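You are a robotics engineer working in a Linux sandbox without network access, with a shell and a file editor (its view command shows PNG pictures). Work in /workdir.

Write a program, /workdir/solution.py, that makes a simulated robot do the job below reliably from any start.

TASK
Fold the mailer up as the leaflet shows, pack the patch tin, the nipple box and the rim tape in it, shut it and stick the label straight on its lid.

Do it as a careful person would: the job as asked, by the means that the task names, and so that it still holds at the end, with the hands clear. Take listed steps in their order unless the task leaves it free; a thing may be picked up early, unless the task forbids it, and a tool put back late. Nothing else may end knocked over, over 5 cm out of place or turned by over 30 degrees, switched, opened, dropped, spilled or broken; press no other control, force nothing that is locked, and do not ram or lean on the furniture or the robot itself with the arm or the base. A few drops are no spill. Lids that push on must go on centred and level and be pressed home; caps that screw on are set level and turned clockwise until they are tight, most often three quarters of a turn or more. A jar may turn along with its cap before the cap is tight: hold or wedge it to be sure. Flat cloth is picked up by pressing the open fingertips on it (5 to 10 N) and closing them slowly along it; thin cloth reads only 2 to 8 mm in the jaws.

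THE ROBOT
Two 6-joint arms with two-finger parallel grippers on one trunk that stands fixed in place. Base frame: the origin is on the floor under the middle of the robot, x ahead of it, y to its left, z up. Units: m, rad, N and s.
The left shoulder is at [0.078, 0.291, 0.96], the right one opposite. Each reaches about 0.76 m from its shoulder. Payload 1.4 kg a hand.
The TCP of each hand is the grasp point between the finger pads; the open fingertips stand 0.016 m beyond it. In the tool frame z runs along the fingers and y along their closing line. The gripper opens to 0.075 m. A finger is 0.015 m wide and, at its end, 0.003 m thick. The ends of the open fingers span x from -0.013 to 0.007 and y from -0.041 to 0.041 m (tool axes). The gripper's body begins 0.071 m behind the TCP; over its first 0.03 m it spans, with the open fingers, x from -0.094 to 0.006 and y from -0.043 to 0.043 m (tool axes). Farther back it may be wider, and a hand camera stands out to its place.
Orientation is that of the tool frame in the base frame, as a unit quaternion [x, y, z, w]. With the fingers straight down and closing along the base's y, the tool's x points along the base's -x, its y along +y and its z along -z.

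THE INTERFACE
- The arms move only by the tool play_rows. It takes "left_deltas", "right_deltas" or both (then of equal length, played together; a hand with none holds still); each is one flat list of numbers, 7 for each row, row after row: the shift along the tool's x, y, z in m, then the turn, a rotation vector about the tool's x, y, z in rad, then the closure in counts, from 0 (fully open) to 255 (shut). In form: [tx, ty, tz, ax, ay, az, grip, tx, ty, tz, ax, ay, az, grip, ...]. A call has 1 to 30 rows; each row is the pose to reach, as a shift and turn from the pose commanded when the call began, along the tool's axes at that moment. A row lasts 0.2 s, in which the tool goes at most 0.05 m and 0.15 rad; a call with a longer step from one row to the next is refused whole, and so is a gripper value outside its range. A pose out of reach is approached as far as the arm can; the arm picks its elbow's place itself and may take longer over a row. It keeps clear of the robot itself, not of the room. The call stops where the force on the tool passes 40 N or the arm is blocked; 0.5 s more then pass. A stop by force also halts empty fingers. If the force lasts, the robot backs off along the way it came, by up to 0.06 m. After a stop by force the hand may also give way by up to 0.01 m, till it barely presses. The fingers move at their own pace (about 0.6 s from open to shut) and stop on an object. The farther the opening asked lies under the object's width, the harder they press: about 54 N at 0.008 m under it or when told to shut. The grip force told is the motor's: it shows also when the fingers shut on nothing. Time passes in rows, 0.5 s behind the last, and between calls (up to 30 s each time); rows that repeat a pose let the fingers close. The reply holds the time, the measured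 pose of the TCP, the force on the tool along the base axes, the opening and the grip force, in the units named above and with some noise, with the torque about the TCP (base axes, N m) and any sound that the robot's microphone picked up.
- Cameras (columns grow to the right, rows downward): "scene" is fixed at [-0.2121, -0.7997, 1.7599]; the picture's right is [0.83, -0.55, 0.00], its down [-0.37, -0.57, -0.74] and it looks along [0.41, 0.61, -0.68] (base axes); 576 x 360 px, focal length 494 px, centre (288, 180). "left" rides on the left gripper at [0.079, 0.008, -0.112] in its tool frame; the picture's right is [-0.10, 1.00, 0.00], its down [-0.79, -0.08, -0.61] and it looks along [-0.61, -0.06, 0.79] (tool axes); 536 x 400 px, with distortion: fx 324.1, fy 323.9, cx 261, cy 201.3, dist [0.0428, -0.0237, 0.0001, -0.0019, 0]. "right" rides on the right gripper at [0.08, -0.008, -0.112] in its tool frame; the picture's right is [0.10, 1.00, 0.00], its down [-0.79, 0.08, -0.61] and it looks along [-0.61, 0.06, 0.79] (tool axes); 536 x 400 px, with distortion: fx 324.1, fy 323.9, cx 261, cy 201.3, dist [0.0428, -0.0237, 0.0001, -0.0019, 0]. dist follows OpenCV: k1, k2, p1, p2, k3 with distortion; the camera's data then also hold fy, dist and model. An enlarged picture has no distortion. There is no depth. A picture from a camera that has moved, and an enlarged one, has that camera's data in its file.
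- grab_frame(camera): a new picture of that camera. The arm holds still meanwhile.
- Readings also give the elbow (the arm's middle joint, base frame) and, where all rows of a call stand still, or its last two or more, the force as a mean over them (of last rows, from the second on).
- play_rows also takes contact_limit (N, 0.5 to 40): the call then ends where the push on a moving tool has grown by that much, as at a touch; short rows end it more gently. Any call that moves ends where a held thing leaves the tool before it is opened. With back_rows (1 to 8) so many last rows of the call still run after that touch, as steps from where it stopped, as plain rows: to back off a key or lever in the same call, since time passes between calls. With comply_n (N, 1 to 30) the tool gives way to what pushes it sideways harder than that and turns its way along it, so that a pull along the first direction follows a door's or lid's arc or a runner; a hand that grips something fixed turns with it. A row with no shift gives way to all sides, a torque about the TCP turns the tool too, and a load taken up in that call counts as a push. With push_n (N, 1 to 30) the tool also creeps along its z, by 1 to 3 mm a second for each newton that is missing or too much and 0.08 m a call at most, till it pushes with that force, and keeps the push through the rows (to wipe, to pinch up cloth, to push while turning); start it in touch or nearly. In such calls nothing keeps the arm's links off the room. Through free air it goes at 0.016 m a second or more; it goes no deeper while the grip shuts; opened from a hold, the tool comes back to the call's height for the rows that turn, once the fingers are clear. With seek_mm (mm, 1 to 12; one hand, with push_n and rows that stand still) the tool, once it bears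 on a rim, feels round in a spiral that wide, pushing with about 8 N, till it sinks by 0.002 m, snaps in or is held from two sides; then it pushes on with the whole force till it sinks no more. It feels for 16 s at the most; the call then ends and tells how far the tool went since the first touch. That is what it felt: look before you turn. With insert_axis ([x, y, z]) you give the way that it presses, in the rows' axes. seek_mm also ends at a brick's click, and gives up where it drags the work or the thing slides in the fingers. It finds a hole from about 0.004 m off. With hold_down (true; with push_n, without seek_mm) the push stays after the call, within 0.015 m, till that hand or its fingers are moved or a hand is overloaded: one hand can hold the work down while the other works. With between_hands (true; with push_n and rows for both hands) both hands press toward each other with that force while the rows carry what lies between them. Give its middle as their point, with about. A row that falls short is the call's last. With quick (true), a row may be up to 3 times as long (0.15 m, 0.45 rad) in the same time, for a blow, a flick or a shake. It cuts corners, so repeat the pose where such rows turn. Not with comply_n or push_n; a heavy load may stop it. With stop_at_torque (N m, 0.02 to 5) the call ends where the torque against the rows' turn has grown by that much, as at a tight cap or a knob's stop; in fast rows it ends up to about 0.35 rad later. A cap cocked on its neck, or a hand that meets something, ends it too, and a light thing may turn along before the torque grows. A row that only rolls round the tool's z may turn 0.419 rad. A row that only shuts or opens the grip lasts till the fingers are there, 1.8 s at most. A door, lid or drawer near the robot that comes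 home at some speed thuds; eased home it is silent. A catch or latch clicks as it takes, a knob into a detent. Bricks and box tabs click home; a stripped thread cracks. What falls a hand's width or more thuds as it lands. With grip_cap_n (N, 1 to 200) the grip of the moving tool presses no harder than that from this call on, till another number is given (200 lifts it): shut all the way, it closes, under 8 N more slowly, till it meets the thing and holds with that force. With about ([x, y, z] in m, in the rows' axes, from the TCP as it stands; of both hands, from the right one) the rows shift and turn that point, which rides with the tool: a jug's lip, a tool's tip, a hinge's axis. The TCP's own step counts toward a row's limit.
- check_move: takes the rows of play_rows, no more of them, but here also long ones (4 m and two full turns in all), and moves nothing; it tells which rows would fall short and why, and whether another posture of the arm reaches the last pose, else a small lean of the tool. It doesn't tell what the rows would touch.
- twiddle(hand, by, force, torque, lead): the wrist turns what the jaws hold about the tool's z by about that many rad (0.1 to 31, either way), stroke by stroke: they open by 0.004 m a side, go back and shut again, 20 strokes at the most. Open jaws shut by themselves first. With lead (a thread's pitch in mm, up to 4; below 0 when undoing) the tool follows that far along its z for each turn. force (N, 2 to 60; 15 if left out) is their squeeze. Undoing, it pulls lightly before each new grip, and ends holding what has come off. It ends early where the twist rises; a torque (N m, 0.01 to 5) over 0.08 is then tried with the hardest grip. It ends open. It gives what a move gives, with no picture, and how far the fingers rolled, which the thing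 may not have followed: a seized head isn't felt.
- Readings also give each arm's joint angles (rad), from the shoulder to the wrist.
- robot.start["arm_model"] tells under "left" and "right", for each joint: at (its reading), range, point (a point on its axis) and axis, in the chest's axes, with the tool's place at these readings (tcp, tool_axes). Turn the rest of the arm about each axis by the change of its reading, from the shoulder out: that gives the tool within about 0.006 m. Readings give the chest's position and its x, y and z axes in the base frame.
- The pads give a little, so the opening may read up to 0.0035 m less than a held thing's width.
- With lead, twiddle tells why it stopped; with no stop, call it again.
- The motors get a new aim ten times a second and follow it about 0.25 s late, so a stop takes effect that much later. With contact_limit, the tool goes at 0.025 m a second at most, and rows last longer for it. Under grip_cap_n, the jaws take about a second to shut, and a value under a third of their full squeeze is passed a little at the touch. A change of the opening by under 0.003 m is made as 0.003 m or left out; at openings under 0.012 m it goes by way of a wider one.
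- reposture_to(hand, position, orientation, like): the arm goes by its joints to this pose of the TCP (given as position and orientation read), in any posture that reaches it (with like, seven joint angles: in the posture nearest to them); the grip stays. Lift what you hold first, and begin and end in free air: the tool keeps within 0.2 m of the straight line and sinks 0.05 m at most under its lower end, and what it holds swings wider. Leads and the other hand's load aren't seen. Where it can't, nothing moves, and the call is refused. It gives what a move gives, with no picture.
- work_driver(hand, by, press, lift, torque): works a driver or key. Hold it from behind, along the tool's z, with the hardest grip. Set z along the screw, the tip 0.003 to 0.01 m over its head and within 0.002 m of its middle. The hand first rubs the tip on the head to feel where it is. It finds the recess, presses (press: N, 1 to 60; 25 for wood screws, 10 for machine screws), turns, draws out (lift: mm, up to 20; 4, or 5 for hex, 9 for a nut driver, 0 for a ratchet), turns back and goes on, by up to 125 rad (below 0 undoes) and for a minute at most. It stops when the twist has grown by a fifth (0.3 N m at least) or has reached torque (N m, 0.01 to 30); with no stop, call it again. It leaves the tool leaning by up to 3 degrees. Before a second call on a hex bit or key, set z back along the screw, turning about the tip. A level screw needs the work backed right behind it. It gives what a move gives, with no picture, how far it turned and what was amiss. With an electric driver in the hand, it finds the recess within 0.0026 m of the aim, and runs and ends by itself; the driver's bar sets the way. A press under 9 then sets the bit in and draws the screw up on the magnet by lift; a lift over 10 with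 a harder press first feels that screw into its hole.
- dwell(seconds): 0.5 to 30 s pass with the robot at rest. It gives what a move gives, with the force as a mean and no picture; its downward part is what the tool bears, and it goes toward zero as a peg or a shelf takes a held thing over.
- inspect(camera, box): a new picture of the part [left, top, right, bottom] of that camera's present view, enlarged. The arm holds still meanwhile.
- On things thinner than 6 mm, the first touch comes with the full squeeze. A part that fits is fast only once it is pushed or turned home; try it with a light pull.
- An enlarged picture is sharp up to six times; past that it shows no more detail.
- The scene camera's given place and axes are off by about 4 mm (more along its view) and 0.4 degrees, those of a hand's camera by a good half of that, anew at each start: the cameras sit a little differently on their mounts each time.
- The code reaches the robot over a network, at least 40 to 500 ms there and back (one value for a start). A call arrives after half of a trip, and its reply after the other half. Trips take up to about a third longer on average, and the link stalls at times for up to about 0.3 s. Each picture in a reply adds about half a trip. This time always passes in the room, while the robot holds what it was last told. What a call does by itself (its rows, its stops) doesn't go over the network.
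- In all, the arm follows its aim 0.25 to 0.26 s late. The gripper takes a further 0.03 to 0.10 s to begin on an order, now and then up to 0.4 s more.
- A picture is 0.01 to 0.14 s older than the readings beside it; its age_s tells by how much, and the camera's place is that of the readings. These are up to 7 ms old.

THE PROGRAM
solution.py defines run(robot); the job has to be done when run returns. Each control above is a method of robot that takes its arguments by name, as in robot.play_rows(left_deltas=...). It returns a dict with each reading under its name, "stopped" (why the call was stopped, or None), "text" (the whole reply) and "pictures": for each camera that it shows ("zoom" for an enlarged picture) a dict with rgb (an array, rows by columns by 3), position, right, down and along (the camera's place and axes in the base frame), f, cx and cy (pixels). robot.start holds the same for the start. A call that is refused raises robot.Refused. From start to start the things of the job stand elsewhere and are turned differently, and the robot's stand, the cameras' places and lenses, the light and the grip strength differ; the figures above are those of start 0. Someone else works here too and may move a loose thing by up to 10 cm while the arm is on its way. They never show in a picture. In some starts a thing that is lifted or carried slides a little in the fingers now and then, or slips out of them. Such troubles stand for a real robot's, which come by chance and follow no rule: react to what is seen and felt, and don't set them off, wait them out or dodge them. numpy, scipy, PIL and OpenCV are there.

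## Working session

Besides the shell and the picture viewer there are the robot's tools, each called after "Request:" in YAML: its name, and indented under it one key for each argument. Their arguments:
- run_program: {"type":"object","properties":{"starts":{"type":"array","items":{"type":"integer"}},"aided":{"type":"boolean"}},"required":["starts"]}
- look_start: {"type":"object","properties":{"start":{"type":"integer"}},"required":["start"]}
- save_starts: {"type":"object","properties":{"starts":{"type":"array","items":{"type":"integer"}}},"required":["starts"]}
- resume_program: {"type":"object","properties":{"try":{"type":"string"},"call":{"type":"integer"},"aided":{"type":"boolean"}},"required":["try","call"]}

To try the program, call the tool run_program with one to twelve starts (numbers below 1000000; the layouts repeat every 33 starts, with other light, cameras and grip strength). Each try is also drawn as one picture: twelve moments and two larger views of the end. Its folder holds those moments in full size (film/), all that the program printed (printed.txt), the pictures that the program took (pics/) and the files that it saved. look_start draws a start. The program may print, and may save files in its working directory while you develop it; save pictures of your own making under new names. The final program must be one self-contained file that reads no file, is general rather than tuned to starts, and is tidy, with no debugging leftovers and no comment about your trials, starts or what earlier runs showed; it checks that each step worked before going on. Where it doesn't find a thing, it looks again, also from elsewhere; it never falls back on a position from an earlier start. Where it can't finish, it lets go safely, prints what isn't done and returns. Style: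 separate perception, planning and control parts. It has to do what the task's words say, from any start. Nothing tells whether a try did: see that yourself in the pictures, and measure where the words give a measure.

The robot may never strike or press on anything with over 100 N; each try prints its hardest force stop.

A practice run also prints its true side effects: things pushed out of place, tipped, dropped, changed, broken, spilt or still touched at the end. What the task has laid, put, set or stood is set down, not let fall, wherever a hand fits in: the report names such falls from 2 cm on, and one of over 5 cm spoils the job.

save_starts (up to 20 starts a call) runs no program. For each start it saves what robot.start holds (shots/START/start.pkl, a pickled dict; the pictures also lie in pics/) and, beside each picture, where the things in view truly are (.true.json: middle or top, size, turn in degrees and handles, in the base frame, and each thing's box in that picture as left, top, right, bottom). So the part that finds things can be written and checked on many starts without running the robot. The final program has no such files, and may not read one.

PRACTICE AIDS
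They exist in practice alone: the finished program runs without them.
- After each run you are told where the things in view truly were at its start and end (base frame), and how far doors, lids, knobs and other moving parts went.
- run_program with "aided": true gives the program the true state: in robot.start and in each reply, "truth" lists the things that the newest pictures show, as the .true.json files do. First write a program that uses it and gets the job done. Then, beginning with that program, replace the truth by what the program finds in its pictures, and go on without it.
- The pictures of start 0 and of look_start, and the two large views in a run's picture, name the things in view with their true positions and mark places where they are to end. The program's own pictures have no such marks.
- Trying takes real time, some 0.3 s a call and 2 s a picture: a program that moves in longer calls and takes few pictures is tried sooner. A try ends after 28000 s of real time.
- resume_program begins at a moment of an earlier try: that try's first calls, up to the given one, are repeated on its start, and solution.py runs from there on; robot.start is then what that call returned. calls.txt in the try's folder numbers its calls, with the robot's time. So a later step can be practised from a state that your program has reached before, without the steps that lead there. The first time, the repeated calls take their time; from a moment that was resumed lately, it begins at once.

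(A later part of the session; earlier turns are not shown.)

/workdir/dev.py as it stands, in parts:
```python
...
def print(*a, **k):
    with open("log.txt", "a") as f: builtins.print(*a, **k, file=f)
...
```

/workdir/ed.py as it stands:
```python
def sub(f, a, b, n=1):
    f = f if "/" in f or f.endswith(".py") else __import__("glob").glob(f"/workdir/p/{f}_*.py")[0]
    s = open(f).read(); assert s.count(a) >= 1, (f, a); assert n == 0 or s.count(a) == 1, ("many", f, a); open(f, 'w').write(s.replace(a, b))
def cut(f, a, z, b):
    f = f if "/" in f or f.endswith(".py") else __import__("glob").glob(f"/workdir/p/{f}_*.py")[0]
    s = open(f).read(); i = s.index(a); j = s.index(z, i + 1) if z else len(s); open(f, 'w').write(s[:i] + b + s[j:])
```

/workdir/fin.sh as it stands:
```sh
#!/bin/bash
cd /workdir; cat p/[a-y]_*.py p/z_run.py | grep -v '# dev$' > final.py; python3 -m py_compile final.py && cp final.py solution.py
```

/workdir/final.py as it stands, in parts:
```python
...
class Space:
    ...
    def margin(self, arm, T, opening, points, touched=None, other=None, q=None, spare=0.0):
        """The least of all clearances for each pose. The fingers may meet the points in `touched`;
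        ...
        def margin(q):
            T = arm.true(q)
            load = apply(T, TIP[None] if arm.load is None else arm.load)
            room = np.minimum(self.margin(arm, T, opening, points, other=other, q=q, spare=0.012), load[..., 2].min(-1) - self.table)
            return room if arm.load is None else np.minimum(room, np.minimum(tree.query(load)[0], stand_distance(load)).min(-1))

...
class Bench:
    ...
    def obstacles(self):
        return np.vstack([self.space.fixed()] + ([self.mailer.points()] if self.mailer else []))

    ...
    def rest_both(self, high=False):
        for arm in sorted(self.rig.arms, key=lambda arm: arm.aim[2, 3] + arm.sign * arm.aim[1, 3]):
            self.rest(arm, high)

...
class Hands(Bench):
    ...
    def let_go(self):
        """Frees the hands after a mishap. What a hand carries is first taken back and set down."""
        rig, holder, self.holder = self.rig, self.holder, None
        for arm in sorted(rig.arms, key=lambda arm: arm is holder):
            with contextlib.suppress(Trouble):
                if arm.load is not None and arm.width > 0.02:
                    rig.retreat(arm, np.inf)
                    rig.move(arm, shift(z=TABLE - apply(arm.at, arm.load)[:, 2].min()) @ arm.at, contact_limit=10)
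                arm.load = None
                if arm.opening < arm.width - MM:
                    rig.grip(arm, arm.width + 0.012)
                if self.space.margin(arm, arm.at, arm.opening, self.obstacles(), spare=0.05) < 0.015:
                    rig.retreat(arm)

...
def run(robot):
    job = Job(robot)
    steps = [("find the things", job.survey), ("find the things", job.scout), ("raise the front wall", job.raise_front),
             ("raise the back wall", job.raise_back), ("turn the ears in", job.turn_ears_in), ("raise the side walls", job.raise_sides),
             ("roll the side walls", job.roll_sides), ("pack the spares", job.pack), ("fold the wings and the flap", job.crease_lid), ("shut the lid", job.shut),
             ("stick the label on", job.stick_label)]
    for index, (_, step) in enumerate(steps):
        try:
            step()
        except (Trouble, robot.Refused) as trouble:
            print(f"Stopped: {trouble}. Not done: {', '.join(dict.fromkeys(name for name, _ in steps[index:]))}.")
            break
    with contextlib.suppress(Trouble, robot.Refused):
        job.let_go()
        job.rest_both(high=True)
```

```bash
cd /workdir && sed -n 80,370p p/k_fold.py
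```

```text
    def gripped(self, hold):
        """One hand holds the mailer by a wall while the other works."""
        rig, arm = self.rig, hold.arm
        self.reach(hold)
        rig.trim(arm, hold["in"][0], 0.002)
        rig.move(arm, hold["over"], speed=0.04)
        rig.trim(arm, hold["over"][0])
        rig.grip(arm, 0, grip_cap_n=30)
        rig.move(arm, hold["there"][0], speed=0.03, spin=0.3)
        self.holder = arm
        yield
        self.holder = None
        rig.move(arm, hold["there"][-1])
        rig.grip(arm, hold.opening("out"))
        rig.move(arm, hold["out"])

    def pinch(self, stroke, margin):
        """Raises a lying panel: the jaws come down with this margin to its edge, squeeze it, and the hand rolls over."""
        rig, arm, span = self.rig, stroke.arm, stroke.opening("in")
        roll = pose(margin * self.mailer.crease(stroke.panel)[:3, 0]) @ stroke["roll"]
        above, pivot = shift(z=0.004) @ roll[0], min(EY / 2, -EY / 2, key=lambda side: place(roll[-1], side)[2])
        self.reach(stroke)
        rig.move(arm, above, speed=0.05)
        rig.move(arm, rig.trim(arm, above) @ shift(z=-0.001) @ roll[0], speed=0.02)
        rig.move(arm, arm.pushing(roll[0], -11 * EZ, TIP + span * pivot / 2), speed=0.03)
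        rig.grip(arm, 0, grip_cap_n=8)
        state(self, arm, "pinched %.0f" % (margin * 1e3))  # dev
        width = max(arm.width, span - 0.012)
        roll = roll @ pose((span - width) * pivot)
        rig.move(arm, arm.pushing(roll[1:], -10 * EZ, TIP + width * pivot), spin=0.4)
        rig.wait(2)
        rig.move(arm, roll[-1])
        rig.grip(arm, span)
        rig.move(arm, shift(z=0.04) @ arm.aim)
        self.mailer = self.mailer.bent({stroke.panel: sprung(stroke.shapes[-1][stroke.panel])})
        self.look(stroke.panel)

    def sweep(self, stroke, force, linger):
        """Pushes a panel over with the shut fingers while the other hand holds the mailer.
        Where the fold may be stopped by the card itself, the last part goes step by step."""
        rig, arm, there, shapes = self.rig, stroke.arm, stroke["there"], stroke.shapes_in("there")
        push = np.array([shape.frame(stroke.panel)[:3, 1] for shape in shapes])
        aims = arm.pushing(there, push * force * np.linspace(0.2, 1, len(there))[:, None])
        free = [shape["front"] < 136 for shape in shapes]
        with self.held(stroke.hold):
            self.reach(stroke)
            rig.trim(arm, stroke["in"][0], 0.002)
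            rig.move(arm, stroke["under"], there[0], aims[free], speed=0.035, spin=0.4)
            if not all(free):
                rig.bear(arm, aims[sum(free):], 24)
            rig.wait(linger)
            rig.move(arm, stroke["back"][len(free) - sum(free):], stroke["back"][-1] @ shift(z=-0.03))
        self.mailer = self.mailer.bent({stroke.panel: sprung(145)})
        self.look(stroke.panel)

    def lead(self, stroke, linger, squeeze=30):
        """Takes a panel by its faces, leads it along the stroke and lets it go."""
        rig, arm, there = self.rig, stroke.arm, stroke["there"]
        with self.gripped(stroke.hold) if stroke.hold else contextlib.nullcontext():
            self.reach(stroke)
            rig.trim(arm, stroke["in"][0], 0.002)
            rig.move(arm, stroke["over"], speed=0.04)
            rig.move(arm, there[0], opening=0, grip_cap_n=squeeze, speed=0.03)
            rig.move(arm, there, speed=0.06, spin=0.4)
            rig.trim(arm, there[-1], 0.003)
            if linger:
                rig.wait(linger)
                rig.move(arm, stroke["back"], speed=0.1)
            rig.grip(arm, stroke.opening("open"))
            rig.move(arm, stroke["out"])
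        self.mailer = stroke.shapes[-1]
        self.look(*lineage(stroke.panel))

    def follow(self, stroke, *stages, exact=False):
        """Goes through stages in which the jaws' opening changes from station to station."""
        rig, arm, allowance = self.rig, stroke.arm, np.eye(4)
        for name, T, opening in zip(stroke.stages, stroke.poses, stroke.openings):
            if name in stages:
                rows = rig.rows(arm, allowance @ T, 0.06)
                rig.play(arm, rows, np.linspace(arm.opening, opening, len(rows) + 1)[1:], grip_cap_n=25)
                if exact:
                    allowance = rig.trim(arm, T, 0.002)
                if VERBOSE: state(self, arm, name); shot(self, name, (0, 0, 90), 0.26)  # dev

    def roll(self, stroke):
        """Raises a side wall and rolls its top and inner wall over the ears."""
        rig, arm, hold, side = self.rig, stroke.arm, stroke.hold, stroke.panel[1]
        (start, raised, upright), whole = hold["there"], "home" in stroke.stages
        sprung_back = self.mailer.bent(rolled(side, 50, 106 if whole else 40))
        with self.gripped(hold):
            if stroke.shapes[0].T[2, 3] > self.mailer.T[2, 3] + MM:
                rig.move(hold.arm, raised, speed=0.03, spin=0.2)
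            self.reach(stroke)
            rig.trim(arm, stroke["in"][0], 0.002)
            if "under" in stroke.stages:
                rig.move(arm, stroke["under"], stroke["lift"], speed=0.04)
            rig.move(hold.arm, hold.arm.pushing(start, -5 * EZ), speed=0.03, spin=0.2)
            self.follow(stroke, "over")
            rig.move(hold.arm, hold.arm.pushing(upright, -5 * EZ), speed=0.03, spin=0.2)
            self.follow(stroke, "bend")
            shot(self, "before")  # dev
            if whole:
                self.mailer = hold.shapes[-1]
                self.seat_tabs(stroke)
            else:
                self.follow(stroke, "out")
        shot(self, "let go")  # dev
        if not rig.clicks:
            self.mailer = sprung_back
        self.look(*lineage(stroke.panel), "front", "back")

    def seat_tabs(self, stroke):
        """Strokes the double wall down and presses on its top till its tabs click. They only stand over their slots
        while the jaws are all but shut on it, so the jaws try several openings on the way down."""
        rig, arm, (high,), (home,) = self.rig, stroke.arm, stroke["high"], stroke["home"]
        openings = np.concatenate([[17.4]] + [[13.8] * 2 + [narrow] * 4 for narrow in (10.5, 10, 9.5, 9)] + [[5.5] * 3]) * MM
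        felt = rig.trim(arm, stroke["bend"][-1], 0.002)
        for tries_left in (2, 1, 0):
            rows = rig.rows(arm, felt @ high, 0.015)
            rig.play(arm, rows, np.linspace(arm.opening, 0.021, len(rows) + 1)[1:], grip_cap_n=200)
            rows = arm.solve(felt @ blend(high, home, np.linspace(0, 1, len(openings))))
            if VERBOSE: [(rig.play(arm, rows[k], openings[k]), rep(self, stroke, "%.1f" % (openings[k][-1] * 1e3))) for k in np.split(np.arange(25), (7, 13, 19))]; rows = rows[-1:].repeat(28, 0); openings[:], keep = 0.0055, openings.copy()  # dev
            rig.play(arm, rows, openings)
            if VERBOSE: openings[:] = keep  # dev
            rep(self, stroke, "closed")  # dev
            felt = pose((place(arm.at, TIP) - place(home, TIP)) * [1, 1, 0])
            rig.grip(arm, stroke.opening("clear"))
            rig.move(arm, felt @ high, felt @ stroke["clear"])
            above, top = felt @ stroke["top"]
            rig.move(arm, above, opening=0, grip_cap_n=30)
            allowance = rig.trim(arm, above)
            rep(self, stroke, "above")  # dev
            rig.move(arm, allowance @ top, speed=0.02)
            for force in (7, 9, 10.5, 12, 13.5, 15):
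                if (force < 10 or not rig.clicks) and norm(arm.force) < 30:
                    rig.move(arm, allowance @ arm.pushing(top, -force * EZ), speed=0.02)
                    rep(self, stroke, "pressed")  # dev
            rig.move(arm, allowance @ top, above)
            if rig.clicks or not tries_left:
                break
            rig.move(arm, felt @ stroke["clear"], opening=stroke.opening("clear"))
            rig.move(arm, felt @ high, contact_limit=8)
            if gap(arm.aim, felt @ high)[0] > 0.008:
                break
        rig.move(arm, stroke["out"])

    def crimp(self, stroke):
        """Folds a wing far over, onto the lid, so that it springs back to square."""
        rig, arm = self.rig, stroke.arm
        with self.gripped(stroke.hold):
            self.reach(stroke)
            rig.trim(arm, stroke["in"][0], 0.002)
            self.follow(stroke, "over")
            rig.wait(3)
            rig.grip(arm, stroke.opening("out"))
            rig.move(arm, stroke["out"], speed=0.06)
        self.mailer = stroke.shapes[-1]
        self.look(stroke.panel)

    def tuck(self, stroke):
        """Brings the lid down with its flap behind the front wall."""
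        rig, arm = self.rig, stroke.arm
        with self.held(stroke.hold, 0) if stroke.hold else contextlib.nullcontext():
            self.reach(stroke)
            rig.trim(arm, stroke["in"][0], 0.002)
            self.mailer = self.mailer.bent({"lid": 35, "flap": 62})
            self.follow(stroke, "over", "pinch", "shut", exact=True)
            rig.move(arm, arm.pushing(stroke["shut"][-1], -6 * EZ), speed=0.02)
            rig.wait(3)
            rig.move(arm, stroke["shut"][-1], stroke["out"])
        self.mailer = stroke.shapes[-1]
        self.look("lid", "flap")

    def still_there(self, name, top, arm):
        """Makes sure that a spare or the label lies where it was seen, now that the hand has come."""
        pattern, spot = PATTERNS[name], top[:3, 3]
        found = [pattern.find([view], pattern.area(spot, 0.01), top) for view in (self.eyes.hand(arm), self.eyes.scene(spot[None], 0.12))]
        print("still", name, [((T[:2, 3] - spot[:2]) * 1000, round(float(score), 2)) for T, score in found])  # dev
        if not any(score > 0.6 * SURE and norm(T[:3, 3] - spot) < 0.016 for T, score in found):
            raise Trouble(f"the {name} has been moved")

    def transfer(self, stroke, spare):
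        """Takes a spare up and sets it down; gives its new pose."""
        rig, arm, pick, down = self.rig, stroke.arm, stroke["pick"][0], stroke["set"][0]
        self.reach(stroke)
        rig.trim(arm, stroke["in"][0], 0.002)
        shot(self, "in", arm=arm)  # dev
        self.still_there(spare.name, spare.top, arm)
        rig.move(arm, shift(z=0.02) @ pick)
        allowance = rig.trim(arm, shift(z=0.02) @ pick)
        rig.move(arm, allowance @ shift(z=0.002) @ pick, speed=0.015, contact_limit=12)
        if gap(arm.at, pick)[0] > 0.007:
            raise Trouble(f"the fingers do not get round the {spare.name}")
        rig.trim(arm, pick)
        rig.grip(arm, 0, grip_cap_n=14)
        state(self, arm, "picked")  # dev
        rig.move(arm, stroke["lift"])
        self.check_grip(arm, spare)
        arm.load = apply(inv(pick), spare.points())
        self.space.things.pop(spare.name)
        self.go(arm, stroke["above"][0])
        rig.move(arm, stroke["down"][0])
        allowance = rig.trim(arm, stroke["down"][0])
        self.check_grip(arm, spare)
        rig.move(arm, allowance @ stroke["down"][1:], speed=0.05)
        allowance = rig.trim(arm, shift(z=0.004) @ down)
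        rig.move(arm, allowance @ shift(z=-0.001) @ down, speed=0.02)
        state(self, arm, "set"); shot(self, "set")  # dev
        rig.grip(arm, arm.width + 0.009)
        arm.load = None
        rig.move(arm, allowance @ stroke["out"], speed=0.06)
        return down @ inv(pick) @ spare.T

    @staticmethod
    def check_grip(arm, spare):
        if arm.width < spare.size[1] - 0.012:
            raise Trouble(f"the {spare.name} is not in the jaws")

    def peel(self, stroke):
        """Takes the label by a corner and peels it off the feeder."""
        rig, arm = self.rig, stroke.arm
        self.space.things["feeder"] = feeder_points(self.label)
        self.reach(stroke)
        rig.trim(arm, stroke["in"][0])
        self.still_there("label", self.label, arm)
        rig.move(arm, stroke["under"][0], speed=0.03)
        allowance = rig.trim(arm, stroke["under"][0])
        rig.grip(arm, stroke.opening("take"))
        rig.move(arm, allowance @ stroke["take"][0], speed=0.02)
        rig.grip(arm, 0, grip_cap_n=30)
        rig.wait(1)
        rig.move(arm, allowance @ stroke["peel"], speed=0.02, spin=0.2)
        lshot(self, "peeled", place(arm.at, TIP), w=0.13); lshot(self, "peeled", None, arm)  # dev

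    def bring(self, stroke, face):
        """Takes the label above the lid, where the other hand sees how it has slid in the jaws.
        Gives the change of the hand's poses that makes up for that."""
        arm = stroke.arm
        self.holder, arm.load = arm, apply(inv(stroke.grip), vec(*rim_points(SQUARE * LABEL, 0.02)[0].T, 0))
        self.go(arm, stroke["above"][0])
        self.rig.trim(arm, stroke["above"][0])
        held = arm.at @ inv(stroke.grip)
        view = self.anchored(self.overlook(held[:3, 3], -0.4 * held[:2, 2], self.rig.other(arm)))
        slide, score = face.slide(view, held, place(stroke.grip, TIP))
        print("held", untwist(slide) * [1e3, 1e3, 1e3, 57.3, 57.3, 57.3], "%.2f" % score); pickle.dump((pack_view(view), held, place(stroke.grip, TIP), slide), open("held.pk", "wb"))  # dev
        arm.load, arm.trail = None, []
        if score < 0.7:
            raise Trouble("the label is not in the hand")
        return inv(stroke.grip) @ inv(slide) @ stroke.grip

    def lay(self, stroke, face):
        """Lays the held label on the lid; gives its pose as the other hand sees it.
        The glue may take at once, so only a label that lies badly is lifted and laid anew."""
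        rig, arm, goal = self.rig, stroke.arm, label_place(self.mailer)
        way = np.concatenate([stroke["above"], stroke["lay"]]) @ self.bring(stroke, face)
        for tries_left in (2, 1, 0):
            for T in way:
                rig.move(arm, T, speed=0.025, spin=0.2)
                rig.trim(arm, T)
            seen, score = self.sight_label(self.eyes.hand(rig.other(arm)), stroke.side)
            lshot(self, "laid", goal[:3, 3], w=0.11); print("laid", untwist(inv(goal) @ seen) * [1e3, 1e3, 1e3, 0, 0, 57.3], "%.2f" % score)  # dev
            if not tries_left or score < SURE or sits_well(seen, self.mailer):
                return seen if score > SURE else goal
            rig.move(arm, way[::-1], speed=0.025, spin=0.2)
            way = goal @ inv(seen) @ way

    @contextlib.contextmanager
    def pressed(self, arm, above, down):
        """The fingertips press on the label meanwhile."""
        self.rig.move(arm, above)
        allowance = self.rig.trim(arm, above, 0.002)
        self.rig.move(arm, allowance @ down, allowance @ arm.pushing(down, -6 * EZ), speed=0.035)
        yield
        self.rig.move(arm, allowance @ down, allowance @ above)

    def release(self, stroke):
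        """The other hand presses the laid label's far side on, and the hand that holds it slides off."""
        rig, arm, hold = self.rig, stroke.arm, stroke.hold
        self.reach(hold)
        with self.pressed(hold.arm, hold["in"][0], hold["down"][0]):
            rig.grip(arm, stroke.opening("open"))
            rig.move(arm, arm.aim @ shift(z=-0.045), speed=0.02)
            lshot(self, "released", label_place(self.mailer)[:3, 3], w=0.11)  # dev
        self.holder = None
        self.rest_both()

    def tap(self, stroke):
        self.reach(stroke)
        for above, down in zip(stroke["in"], stroke["down"]):
            with self.pressed(stroke.arm, above, down):
                self.rig.wait(0.5)
```

```bash
cd /workdir && python3 - <<'EOF'
from ed import *
sub('k','''            with contextlib.suppress(Trouble):
                if arm.load is not None and arm.width > 0.02:''','''            with contextlib.suppress(Trouble):
                halted = arm.load is None and arm.trail
                if arm.load is not None and arm.width > 0.02:''')
sub('k','''                if self.space.margin(arm, arm.at, arm.opening, self.obstacles(), spare=0.05) < 0.015:''','''                if halted or self.space.margin(arm, arm.at, arm.opening, self.obstacles(), spare=0.05) < 0.015:''')
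sub('z','''    with contextlib.suppress(Trouble, robot.Refused):
        job.let_go()
        job.rest_both(high=True)
''','''    for step in (job.let_go, partial(job.rest_both, high=True), job.let_go):
        try:
            step()
        except (Trouble, robot.Refused) as trouble:
            print(f"Mishap while taking the hands away: {trouble}.")
''')
EOF
./fin.sh && wc solution.py && tail -22 solution.py && cp final.py final_099.py
```

```text
  2808  18500 149989 solution.py
        seen, score = self.sight_label(self.overlook(label_place(self.mailer)[:3, 3]))
        if score < SURE or not sits_well(seen, self.mailer):
            raise Trouble("the label does not sit straight on the lid")


def run(robot):
    job = Job(robot)
    steps = [("find the things", job.survey), ("find the things", job.scout), ("raise the front wall", job.raise_front),
             ("raise the back wall", job.raise_back), ("turn the ears in", job.turn_ears_in), ("raise the side walls", job.raise_sides),
             ("roll the side walls", job.roll_sides), ("pack the spares", job.pack), ("fold the wings and the flap", job.crease_lid), ("shut the lid", job.shut),
             ("stick the label on", job.stick_label)]
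    for index, (_, step) in enumerate(steps):
        try:
            step()
        except (Trouble, robot.Refused) as trouble:
            print(f"Stopped: {trouble}. Not done: {', '.join(dict.fromkeys(name for name, _ in steps[index:]))}.")
            break
    for step in (job.let_go, partial(job.rest_both, high=True), job.let_go):
        try:
            step()
        except (Trouble, robot.Refused) as trouble:
            print(f"Mishap while taking the hands away: {trouble}.")
```

Request:
run_program:
  starts: [182,154,157,158,159,160,161,167,168,169,171,172]

```text
start 182: the program ran to its end; ended at 1414 s after 828 calls; force stops 1, the hardest at 40 N; side effects: none; picture: runs/099_start182/film.png
truly, at the start (base frame, m): mailer middle [0.378, -0.043, 0.731], turned -112.0 degrees; patch tin middle [0.466, -0.346, 0.742], turned 16.0 degrees; mailer inside top [0.382, -0.044, 0.733], turned -112.0 degrees; nipple box middle [0.483, -0.416, 0.742], turned 7.0 degrees; rim tape middle [0.494, -0.489, 0.742], turned 12.0 degrees; label middle [0.306, 0.325, 0.805], turned -102.0 degrees; mailer front wall middle [0.292, -0.007, 0.731], turned to 0.0 degrees (shut 90.0, open 0.0); mailer right front ear middle [0.251, -0.109, 0.731], turned to -0.0 degrees (shut 90.0, open 0.0); mailer left front ear middle [0.335, 0.094, 0.731], turned to -0.0 degrees (shut 90.0, open 0.0); mailer right outer wall middle [0.33, -0.158, 0.731], turned to -0.0 degrees (shut 90.0, open 0.0); mailer left outer wall middle [0.426, 0.073, 0.731], turned to -0.0 degrees (shut 90.0, open 0.0); mailer right wall top middle [0.315, -0.195, 0.731], turned to 0.0 degrees (shut 90.0, open 0.0); mailer back wall middle [0.464, -0.078, 0.731], turned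 to -0.0 degrees (shut 90.0, open 0.0); mailer left wall top middle [0.441, 0.11, 0.731], turned to 0.0 degrees (shut 90.0, open 0.0); mailer right inner wall middle [0.3, -0.231, 0.731], turned to 0.0 degrees (shut 90.0, open 0.0); mailer right back ear middle [0.42, -0.179, 0.731], turned to 0.0 degrees (shut 90.0, open 0.0)
truly, at the end (base frame, m): label middle [0.434, -0.13, 0.804], turned -88.0 degrees; blue nipple driver middle [0.362, 0.44, 0.796], turned -90.0 degrees; rim plug middle [0.217, 0.426, 0.752], turned -90.0 degrees; label feeder middle [0.336, 0.326, 0.767], turned -105.0 degrees; rim plug middle [0.217, 0.462, 0.752], turned -90.0 degrees; plug rack middle [0.235, 0.48, 0.741], turned -90.0 degrees; driver holder middle [0.36, 0.44, 0.753], turned -90.0 degrees; front wheel middle [0.355, 0.695, 0.93], turned -90.0 degrees; mailer right wall top middle [0.436, -0.201, 0.804], turned to 92.2 degrees (shut 90.0, open 0.0); mailer front wall middle [0.377, -0.117, 0.768], turned to 89.3 degrees (shut 90.0, open 0.0); mailer tuck flap middle [0.38, -0.117, 0.767], turned to 88.3 degrees (shut 90.0, open 0.0); mailer right front ear middle [0.404, -0.201, 0.767], turned to 89.5 degrees (shut 90.0, open 0.0); mailer lid middle [0.435, -0.116, 0.802], turned to 91.4 degrees (shut 90.0, open 0.0); mailer right lid wing middle [0.438, -0.192, 0.775], turned to 90.6 degrees (shut 90.0, open 0.0); mailer right inner wall middle [0.436, -0.197, 0.768], turned to 87.2 degrees (shut 90.0, open 0.0); mailer right outer wall middle [0.436, -0.204, 0.768], turned to 89.6 degrees (shut 90.0, open 0.0)
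truly, parts that move: mailer front wall turns from 90 (shut) to 0 (open) degrees: 0 at the start, 0 to 154.2 on the way, 89.3 at the end; mailer right front ear turns from 90 (shut) to 0 (open) degrees: -0 at the start, -50.7 to 145.2 on the way, 89.5 at the end; mailer left front ear turns from 90 (shut) to 0 (open) degrees: -0 at the start, -50.7 to 142.9 on the way, 89.5 at the end; mailer right outer wall turns from 90 (shut) to 0 (open) degrees: -0 at the start, -1 to 93.3 on the way, 89.6 at the end; mailer left outer wall turns from 90 (shut) to 0 (open) degrees: -0 at the start, -0 to 94.6 on the way, 89.6 at the end; mailer right wall top turns from 90 (shut) to 0 (open) degrees: 0 at the start, -1.3 to 99.4 on the way, 92.2 at the end; mailer back wall turns from 90 (shut) to 0 (open) degrees: -0 at the start, -0.3 to 146.1 on the way, 91 at the end; mailer left wall top turns from 90 (shut) to 0 (open) degrees: 0 at the start, 0 to 99.2 on the way, 92 at the end
Mishap: stopped in row 15 (right hand): the force on the tool passed its limit at 40 N (the readings are from after the stop).

start 154: the program ran to its end; ended at 2110 s after 976 calls; force stops 0; side effects: none; picture: runs/099_start154/film.png
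truly, at the start (base frame, m): mailer middle [0.444, -0.044, 0.731], turned -70.0 degrees; patch tin middle [0.609, -0.508, 0.742], turned -132.0 degrees; mailer inside top [0.447, -0.042, 0.733], turned -70.0 degrees; nipple box middle [0.557, -0.458, 0.742], turned -141.0 degrees; rim tape middle [0.508, -0.402, 0.742], turned -136.0 degrees; label middle [0.405, 0.267, 0.805], turned -53.0 degrees; blue nipple driver middle [0.462, 0.44, 0.796], turned -90.0 degrees; rim plug middle [0.353, 0.426, 0.752], turned -90.0 degrees; rim plug middle [0.353, 0.462, 0.752], turned -90.0 degrees; rim plug middle [0.353, 0.498, 0.752], turned -90.0 degrees; driver holder middle [0.46, 0.44, 0.753], turned -90.0 degrees; plug rack middle [0.335, 0.48, 0.741], turned -90.0 degrees; label feeder middle [0.434, 0.289, 0.767], turned -53.0 degrees; rim plug middle [0.353, 0.534, 0.752], turned -90.0 degrees; front wheel middle [0.455, 0.695, 0.93], turned -90.0 degrees; mailer left inner wall middle [0.374, 0.148, 0.731], turned to 0.0 degrees (shut 90.0, open 0.0)
truly, at the end (base frame, m): label middle [0.392, -0.134, 0.804], turned -98.0 degrees; blue nipple driver middle [0.462, 0.44, 0.796], turned -90.0 degrees; plug rack middle [0.335, 0.48, 0.741], turned -90.0 degrees; label feeder middle [0.434, 0.289, 0.767], turned -53.0 degrees; driver holder middle [0.46, 0.44, 0.753], turned -90.0 degrees; front wheel middle [0.455, 0.695, 0.93], turned -90.0 degrees; mailer right wall top middle [0.379, -0.206, 0.805], turned to 84.2 degrees (shut 90.0, open 0.0); mailer right outer wall middle [0.379, -0.21, 0.768], turned to 89.7 degrees (shut 90.0, open 0.0); mailer right inner wall middle [0.38, -0.202, 0.769], turned to 95.2 degrees (shut 90.0, open 0.0); mailer right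 lid wing middle [0.382, -0.198, 0.775], turned to 90.9 degrees (shut 90.0, open 0.0); spares tray middle [0.56, -0.456, 0.736], turned -135.0 degrees
truly, parts that move: mailer left inner wall turns from 90 (shut) to 0 (open) degrees: 0 at the start, -7.7 to 109.6 on the way, 86.6 at the end; mailer left outer wall turns from 90 (shut) to 0 (open) degrees: -0 at the start, -2 to 93.8 on the way, 89.6 at the end; mailer left front ear turns from 90 (shut) to 0 (open) degrees: -0 at the start, -14.7 to 140.3 on the way, 89.5 at the end; mailer left wall top turns from 90 (shut) to 0 (open) degrees: 0 at the start, -1 to 99.4 on the way, 92.8 at the end; mailer front wall turns from 90 (shut) to 0 (open) degrees: 0 at the start, 0 to 142.2 on the way, 89.3 at the end; mailer left back ear turns from 90 (shut) to 0 (open) degrees: 0 at the start, -8 to 145.6 on the way, 89.5 at the end; mailer back wall turns from 90 (shut) to 0 (open) degrees: -0 at the start, -0.7 to 144.8 on the way, 91 at the end; mailer left lid wing turns from 90 (shut) to 0 (open) degrees: 0 at the start, -0.2 to 154.9 on the way, 89.4 at the end

start 157: the program ran to its end; ended at 1814 s after 845 calls; force stops 0; side effects: none; picture: runs/099_start157/film.png
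truly, at the start (base frame, m): mailer middle [0.357, 0.096, 0.731], turned -113.0 degrees; patch tin middle [0.375, -0.299, 0.742], turned 115.0 degrees; mailer inside top [0.361, 0.095, 0.733], turned -113.0 degrees; nipple box middle [0.442, -0.271, 0.742], turned 106.0 degrees; rim tape middle [0.512, -0.249, 0.742], turned 111.0 degrees; label middle [0.38, 0.431, 0.805], turned -58.0 degrees; mailer right inner wall middle [0.278, -0.092, 0.731], turned to 0.0 degrees (shut 90.0, open 0.0); mailer left outer wall middle [0.406, 0.212, 0.731], turned to -0.0 degrees (shut 90.0, open 0.0); mailer right wall top middle [0.294, -0.056, 0.731], turned to 0.0 degrees (shut 90.0, open 0.0); mailer left wall top middle [0.421, 0.248, 0.731], turned to 0.0 degrees (shut 90.0, open 0.0); mailer left front ear middle [0.315, 0.233, 0.731], turned to -0.0 degrees (shut 90.0, open 0.0); mailer right outer wall middle [0.309, -0.019, 0.731], turned to -0.0 degrees (shut 90.0, open 0.0); mailer left back ear middle [0.484, 0.163, 0.731], turned to 0.0 degrees (shut 90.0, open 0.0); mailer right back ear middle [0.399, -0.041, 0.731], turned to 0.0 degrees (shut 90.0, open 0.0); mailer front wall middle [0.272, 0.132, 0.731], turned to 0.0 degrees (shut 90.0, open 0.0); mailer left inner wall middle [0.436, 0.285, 0.731], turned to 0.0 degrees (shut 90.0, open 0.0)
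truly, at the end (base frame, m): mailer middle [0.375, 0.147, 0.731], turned -85.0 degrees; label middle [0.375, 0.132, 0.804], turned -85.0 degrees; mailer left wall top middle [0.368, 0.232, 0.804], turned to 90.8 degrees (shut 90.0, open 0.0); mailer lid middle [0.375, 0.147, 0.802], turned to 91.4 degrees (shut 90.0, open 0.0); mailer front wall middle [0.318, 0.142, 0.768], turned to 89.3 degrees (shut 90.0, open 0.0); mailer tuck flap middle [0.321, 0.143, 0.767], turned to 88.3 degrees (shut 90.0, open 0.0); mailer left front ear middle [0.336, 0.229, 0.767], turned to 89.5 degrees (shut 90.0, open 0.0); mailer left lid wing middle [0.371, 0.222, 0.775], turned to 93.0 degrees (shut 90.0, open 0.0); mailer left inner wall middle [0.368, 0.228, 0.768], turned to 88.7 degrees (shut 90.0, open 0.0); mailer left outer wall middle [0.368, 0.235, 0.768], turned to 89.6 degrees (shut 90.0, open 0.0); spares tray middle [0.444, -0.272, 0.736], turned 111.0 degrees; mailer right wall top middle [0.382, 0.062, 0.804], turned to 92.5 degrees (shut 90.0, open 0.0); mailer right lid wing middle [0.383, 0.071, 0.775], turned to 92.3 degrees (shut 90.0, open 0.0); mailer right inner wall middle [0.381, 0.066, 0.768], turned to 87.0 degrees (shut 90.0, open 0.0); mailer right outer wall middle [0.382, 0.059, 0.768], turned to 89.6 degrees (shut 90.0, open 0.0); mailer back wall middle [0.43, 0.151, 0.768], turned to 91.0 degrees (shut 90.0, open 0.0)
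truly, parts that move: mailer right inner wall turns from 90 (shut) to 0 (open) degrees: 0 at the start, -2.1 to 98.3 on the way, 87 at the end; mailer left outer wall turns from 90 (shut) to 0 (open) degrees: -0 at the start, -1.7 to 93.6 on the way, 89.6 at the end; mailer right wall top turns from 90 (shut) to 0 (open) degrees: 0 at the start, -1.2 to 99.1 on the way, 92.5 at the end; mailer left wall top turns from 90 (shut) to 0 (open) degrees: 0 at the start, -1.6 to 99.2 on the way, 90.8 at the end; mailer left front ear turns from 90 (shut) to 0 (open) degrees: -0 at the start, -52.5 to 142.9 on the way, 89.5 at the end; mailer right outer wall turns from 90 (shut) to 0 (open) degrees: -0 at the start, -0.9 to 94 on the way, 89.6 at the end; mailer left back ear turns from 90 (shut) to 0 (open) degrees: 0 at the start, -19.8 to 144.9 on the way, 89.5 at the end; mailer right back ear turns from 90 (shut) to 0 (open) degrees: 0 at the start, -9.3 to 142.3 on the way, 89.5 at the end
Mishap: stopped in row 2 (right hand): the held thing left the tool.

start 158: the program ran to its end; ended at 1783 s after 972 calls; force stops 0; side effects: none; picture: runs/099_start158/film.png
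truly, at the start (base frame, m): mailer middle [0.371, 0.04, 0.731], turned -46.0 degrees; patch tin middle [0.385, -0.246, 0.742], turned 66.0 degrees; mailer inside top [0.374, 0.043, 0.733], turned -46.0 degrees; nipple box middle [0.449, -0.278, 0.742], turned 57.0 degrees; rim tape middle [0.512, -0.316, 0.742], turned 62.0 degrees; label middle [0.263, 0.422, 0.805], turned -91.0 degrees; mailer left outer wall middle [0.284, 0.13, 0.731], turned to -0.0 degrees (shut 90.0, open 0.0); mailer front wall middle [0.305, -0.024, 0.731], turned to 0.0 degrees (shut 90.0, open 0.0); mailer left front ear middle [0.229, 0.055, 0.731], turned to -0.0 degrees (shut 90.0, open 0.0); mailer back wall middle [0.438, 0.105, 0.731], turned to -0.0 degrees (shut 90.0, open 0.0); mailer left wall top middle [0.256, 0.159, 0.731], turned to 0.0 degrees (shut 90.0, open 0.0); mailer left back ear middle [0.36, 0.183, 0.731], turned to 0.0 degrees (shut 90.0, open 0.0); mailer left inner wall middle [0.229, 0.187, 0.731], turned to 0.0 degrees (shut 90.0, open 0.0); mailer right outer wall middle [0.458, -0.049, 0.731], turned to -0.0 degrees (shut 90.0, open 0.0); mailer right front ear middle [0.382, -0.102, 0.731], turned to -0.0 degrees (shut 90.0, open 0.0); mailer right back ear middle [0.513, 0.025, 0.731], turned to 0.0 degrees (shut 90.0, open 0.0)
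truly, at the end (base frame, m): label middle [0.38, 0.161, 0.804], turned -88.0 degrees; mailer left wall top middle [0.376, 0.26, 0.805], turned to 87.4 degrees (shut 90.0, open 0.0); mailer lid middle [0.381, 0.174, 0.802], turned to 91.4 degrees (shut 90.0, open 0.0); mailer front wall middle [0.324, 0.172, 0.768], turned to 89.3 degrees (shut 90.0, open 0.0); mailer tuck flap middle [0.327, 0.172, 0.767], turned to 88.3 degrees (shut 90.0, open 0.0); mailer left front ear middle [0.345, 0.258, 0.767], turned to 89.5 degrees (shut 90.0, open 0.0); spares tray middle [0.45, -0.281, 0.736], turned 62.0 degrees; mailer right wall top middle [0.385, 0.089, 0.805], turned to 89.1 degrees (shut 90.0, open 0.0); mailer left lid wing middle [0.379, 0.251, 0.775], turned to 90.1 degrees (shut 90.0, open 0.0); mailer left inner wall middle [0.376, 0.256, 0.769], turned to 92.0 degrees (shut 90.0, open 0.0); mailer left outer wall middle [0.376, 0.263, 0.768], turned to 89.6 degrees (shut 90.0, open 0.0); mailer right front ear middle [0.353, 0.088, 0.767], turned to 89.5 degrees (shut 90.0, open 0.0); mailer right lid wing middle [0.386, 0.097, 0.775], turned to 89.2 degrees (shut 90.0, open 0.0); mailer right inner wall middle [0.385, 0.093, 0.769], turned to 90.3 degrees (shut 90.0, open 0.0); mailer right outer wall middle [0.385, 0.086, 0.768], turned to 89.6 degrees (shut 90.0, open 0.0); mailer back wall middle [0.436, 0.177, 0.768], turned to 91.0 degrees (shut 90.0, open 0.0)
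truly, parts that move: mailer left outer wall turns from 90 (shut) to 0 (open) degrees: -0 at the start, -1.6 to 92.6 on the way, 89.6 at the end; mailer front wall turns from 90 (shut) to 0 (open) degrees: 0 at the start, 0 to 155.2 on the way, 89.3 at the end; mailer left front ear turns from 90 (shut) to 0 (open) degrees: -0 at the start, -58.8 to 143.3 on the way, 89.5 at the end; mailer back wall turns from 90 (shut) to 0 (open) degrees: -0 at the start, -0 to 144.8 on the way, 91 at the end; mailer left wall top turns from 90 (shut) to 0 (open) degrees: 0 at the start, -1.6 to 99.4 on the way, 87.4 at the end; mailer left back ear turns from 90 (shut) to 0 (open) degrees: 0 at the start, -18.8 to 141.3 on the way, 89.5 at the end; mailer left inner wall turns from 90 (shut) to 0 (open) degrees: 0 at the start, -1.5 to 108.5 on the way, 92 at the end; mailer right outer wall turns from 90 (shut) to 0 (open) degrees: -0 at the start, -1.8 to 93.4 on the way, 89.6 at the end

start 159: the program ran to its end; ended at 1813 s after 861 calls; force stops 0; side effects: none; picture: runs/099_start159/film.png
truly, at the start (base frame, m): mailer middle [0.362, 0.009, 0.731], turned -109.0 degrees; patch tin middle [0.547, -0.323, 0.742], turned -71.0 degrees; mailer inside top [0.365, 0.008, 0.733], turned -109.0 degrees; nipple box middle [0.478, -0.343, 0.742], turned -80.0 degrees; rim tape middle [0.405, -0.359, 0.742], turned -75.0 degrees; label middle [0.369, 0.35, 0.805], turned -108.0 degrees; mailer front wall middle [0.274, 0.039, 0.731], turned to 0.0 degrees (shut 90.0, open 0.0); mailer right front ear middle [0.239, -0.066, 0.731], turned to -0.0 degrees (shut 90.0, open 0.0); mailer left front ear middle [0.31, 0.143, 0.731], turned to -0.0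 degrees (shut 90.0, open 0.0); mailer right outer wall middle [0.321, -0.109, 0.731], turned to -0.0 degrees (shut 90.0, open 0.0); mailer left outer wall middle [0.402, 0.127, 0.731], turned to -0.0 degrees (shut 90.0, open 0.0); mailer right wall top middle [0.308, -0.147, 0.731], turned to 0.0 degrees (shut 90.0, open 0.0); mailer back wall middle [0.45, -0.021, 0.731], turned to -0.0 degrees (shut 90.0, open 0.0); mailer left wall top middle [0.415, 0.165, 0.731], turned to 0.0 degrees (shut 90.0, open 0.0); mailer right back ear middle [0.413, -0.125, 0.731], turned to 0.0 degrees (shut 90.0, open 0.0); mailer left back ear middle [0.484, 0.084, 0.731], turned to 0.0 degrees (shut 90.0, open 0.0)
truly, at the end (base frame, m): mailer middle [0.385, -0.114, 0.731], turned -90.0 degrees; label middle [0.383, -0.127, 0.804], turned -90.0 degrees; blue nipple driver middle [0.412, 0.54, 0.796], turned -90.0 degrees; label feeder middle [0.404, 0.339, 0.767], turned -108.0 degrees; plug rack middle [0.285, 0.58, 0.741], turned -90.0 degrees; driver holder middle [0.41, 0.54, 0.753], turned -90.0 degrees; mailer right wall top middle [0.386, -0.199, 0.805], turned to 89.4 degrees (shut 90.0, open 0.0); mailer right outer wall middle [0.386, -0.202, 0.768], turned to 89.6 degrees (shut 90.0, open 0.0); mailer right lid wing middle [0.388, -0.19, 0.775], turned to 91.6 degrees (shut 90.0, open 0.0); mailer right inner wall middle [0.386, -0.195, 0.769], turned to 90.0 degrees (shut 90.0, open 0.0); mailer lid middle [0.386, -0.114, 0.802], turned to 91.4 degrees (shut 90.0, open 0.0); mailer front wall middle [0.328, -0.114, 0.768], turned to 89.3 degrees (shut 90.0, open 0.0); mailer tuck flap middle [0.331, -0.114, 0.767], turned to 88.3 degrees (shut 90.0, open 0.0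); spares tray middle [0.475, -0.342, 0.736], turned -75.0 degrees; front wheel middle [0.405, 0.795, 0.93], turned -90.0 degrees
truly, parts that move: mailer front wall turns from 90 (shut) to 0 (open) degrees: 0 at the start, 0 to 148.3 on the way, 89.3 at the end; mailer right front ear turns from 90 (shut) to 0 (open) degrees: -0 at the start, -27.8 to 144.3 on the way, 89.5 at the end; mailer left front ear turns from 90 (shut) to 0 (open) degrees: -0 at the start, -27.8 to 144.7 on the way, 89.5 at the end; mailer right outer wall turns from 90 (shut) to 0 (open) degrees: -0 at the start, -0.2 to 93.3 on the way, 89.6 at the end; mailer left outer wall turns from 90 (shut) to 0 (open) degrees: -0 at the start, -2.1 to 93.7 on the way, 89.6 at the end; mailer right wall top turns from 90 (shut) to 0 (open) degrees: 0 at the start, 0 to 99.1 on the way, 89.4 at the end; mailer back wall turns from 90 (shut) to 0 (open) degrees: -0 at the start, -0 to 145.8 on the way, 91 at the end; mailer left wall top turns from 90 (shut) to 0 (open) degrees: 0 at the start, -0.9 to 99.1 on the way, 92.7 at the end

start 160: the program ran to its end; ended at 1593 s after 905 calls; force stops 0; side effects: none; picture: runs/099_start160/film.png
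truly, at the start (base frame, m): mailer middle [0.34, 0.143, 0.731], turned -97.0 degrees; patch tin middle [0.415, -0.249, 0.742], turned -100.0 degrees; mailer inside top [0.344, 0.143, 0.733], turned -97.0 degrees; nipple box middle [0.344, -0.234, 0.742], turned -109.0 degrees; rim tape middle [0.273, -0.212, 0.742], turned -104.0 degrees; label middle [0.389, 0.501, 0.805], turned -103.0 degrees; mailer left outer wall middle [0.355, 0.268, 0.731], turned to -0.0 degrees (shut 90.0, open 0.0); mailer left front ear middle [0.262, 0.263, 0.731], turned to -0.0 degrees (shut 90.0, open 0.0); mailer front wall middle [0.248, 0.154, 0.731], turned to 0.0 degrees (shut 90.0, open 0.0); mailer left wall top middle [0.359, 0.307, 0.731], turned to 0.0 degrees (shut 90.0, open 0.0); mailer left back ear middle [0.444, 0.242, 0.731], turned to 0.0 degrees (shut 90.0, open 0.0); mailer back wall middle [0.433, 0.133, 0.731], turned to -0.0 degrees (shut 90.0, open 0.0); mailer right inner wall middle [0.317, -0.059, 0.731], turned to 0.0 degrees (shut 90.0, open 0.0); mailer right wall top middle [0.321, -0.02, 0.731], turned to 0.0 degrees (shut 90.0, open 0.0); mailer left inner wall middle [0.364, 0.346, 0.731], turned to 0.0 degrees (shut 90.0, open 0.0); mailer right outer wall middle [0.326, 0.019, 0.731], turned to -0.0 degrees (shut 90.0, open 0.0)
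truly, at the end (base frame, m): mailer middle [0.386, 0.164, 0.731], turned -89.0 degrees; label middle [0.387, 0.149, 0.804], turned -90.0 degrees; mailer left wall top middle [0.385, 0.249, 0.805], turned to 89.9 degrees (shut 90.0, open 0.0); mailer lid middle [0.386, 0.164, 0.802], turned to 91.4 degrees (shut 90.0, open 0.0); mailer front wall middle [0.329, 0.163, 0.768], turned to 89.3 degrees (shut 90.0, open 0.0); spares tray middle [0.343, -0.232, 0.736], turned -104.0 degrees; mailer tuck flap middle [0.332, 0.163, 0.767], turned to 88.3 degrees (shut 90.0, open 0.0); mailer right wall top middle [0.387, 0.079, 0.804], turned to 92.1 degrees (shut 90.0, open 0.0); mailer left lid wing middle [0.387, 0.241, 0.775], turned to 89.4 degrees (shut 90.0, open 0.0); mailer left inner wall middle [0.385, 0.245, 0.769], turned to 89.5 degrees (shut 90.0, open 0.0); mailer left outer wall middle [0.385, 0.253, 0.768], turned to 89.6 degrees (shut 90.0, open 0.0); mailer right lid wing middle [0.389, 0.087, 0.775], turned to 89.2 degrees (shut 90.0, open 0.0); mailer right inner wall middle [0.387, 0.083, 0.768], turned to 87.3 degrees (shut 90.0, open 0.0); mailer right outer wall middle [0.387, 0.075, 0.768], turned to 89.6 degrees (shut 90.0, open 0.0); mailer back wall middle [0.442, 0.165, 0.768], turned to 91.0 degrees (shut 90.0, open 0.0)
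truly, parts that move: mailer left outer wall turns from 90 (shut) to 0 (open) degrees: -0 at the start, -0 to 94.5 on the way, 89.6 at the end; mailer left front ear turns from 90 (shut) to 0 (open) degrees: -0 at the start, -44.1 to 143.7 on the way, 89.5 at the end; mailer front wall turns from 90 (shut) to 0 (open) degrees: 0 at the start, 0 to 152.4 on the way, 89.3 at the end; mailer left wall top turns from 90 (shut) to 0 (open) degrees: 0 at the start, 0 to 99.4 on the way, 89.9 at the end; mailer left back ear turns from 90 (shut) to 0 (open) degrees: 0 at the start, -19.8 to 145.8 on the way, 89.5 at the end; mailer back wall turns from 90 (shut) to 0 (open) degrees: -0 at the start, -0.2 to 145.5 on the way, 91 at the end; mailer right inner wall turns from 90 (shut) to 0 (open) degrees: 0 at the start, -1.1 to 99.6 on the way, 87.3 at the end; mailer right wall top turns from 90 (shut) to 0 (open) degrees: 0 at the start, -1.3 to 98.7 on the way, 92.1 at the end

start 161: the program ran to its end; ended at 1703 s after 915 calls; force stops 0; side effects: none; picture: runs/099_start161/film.png
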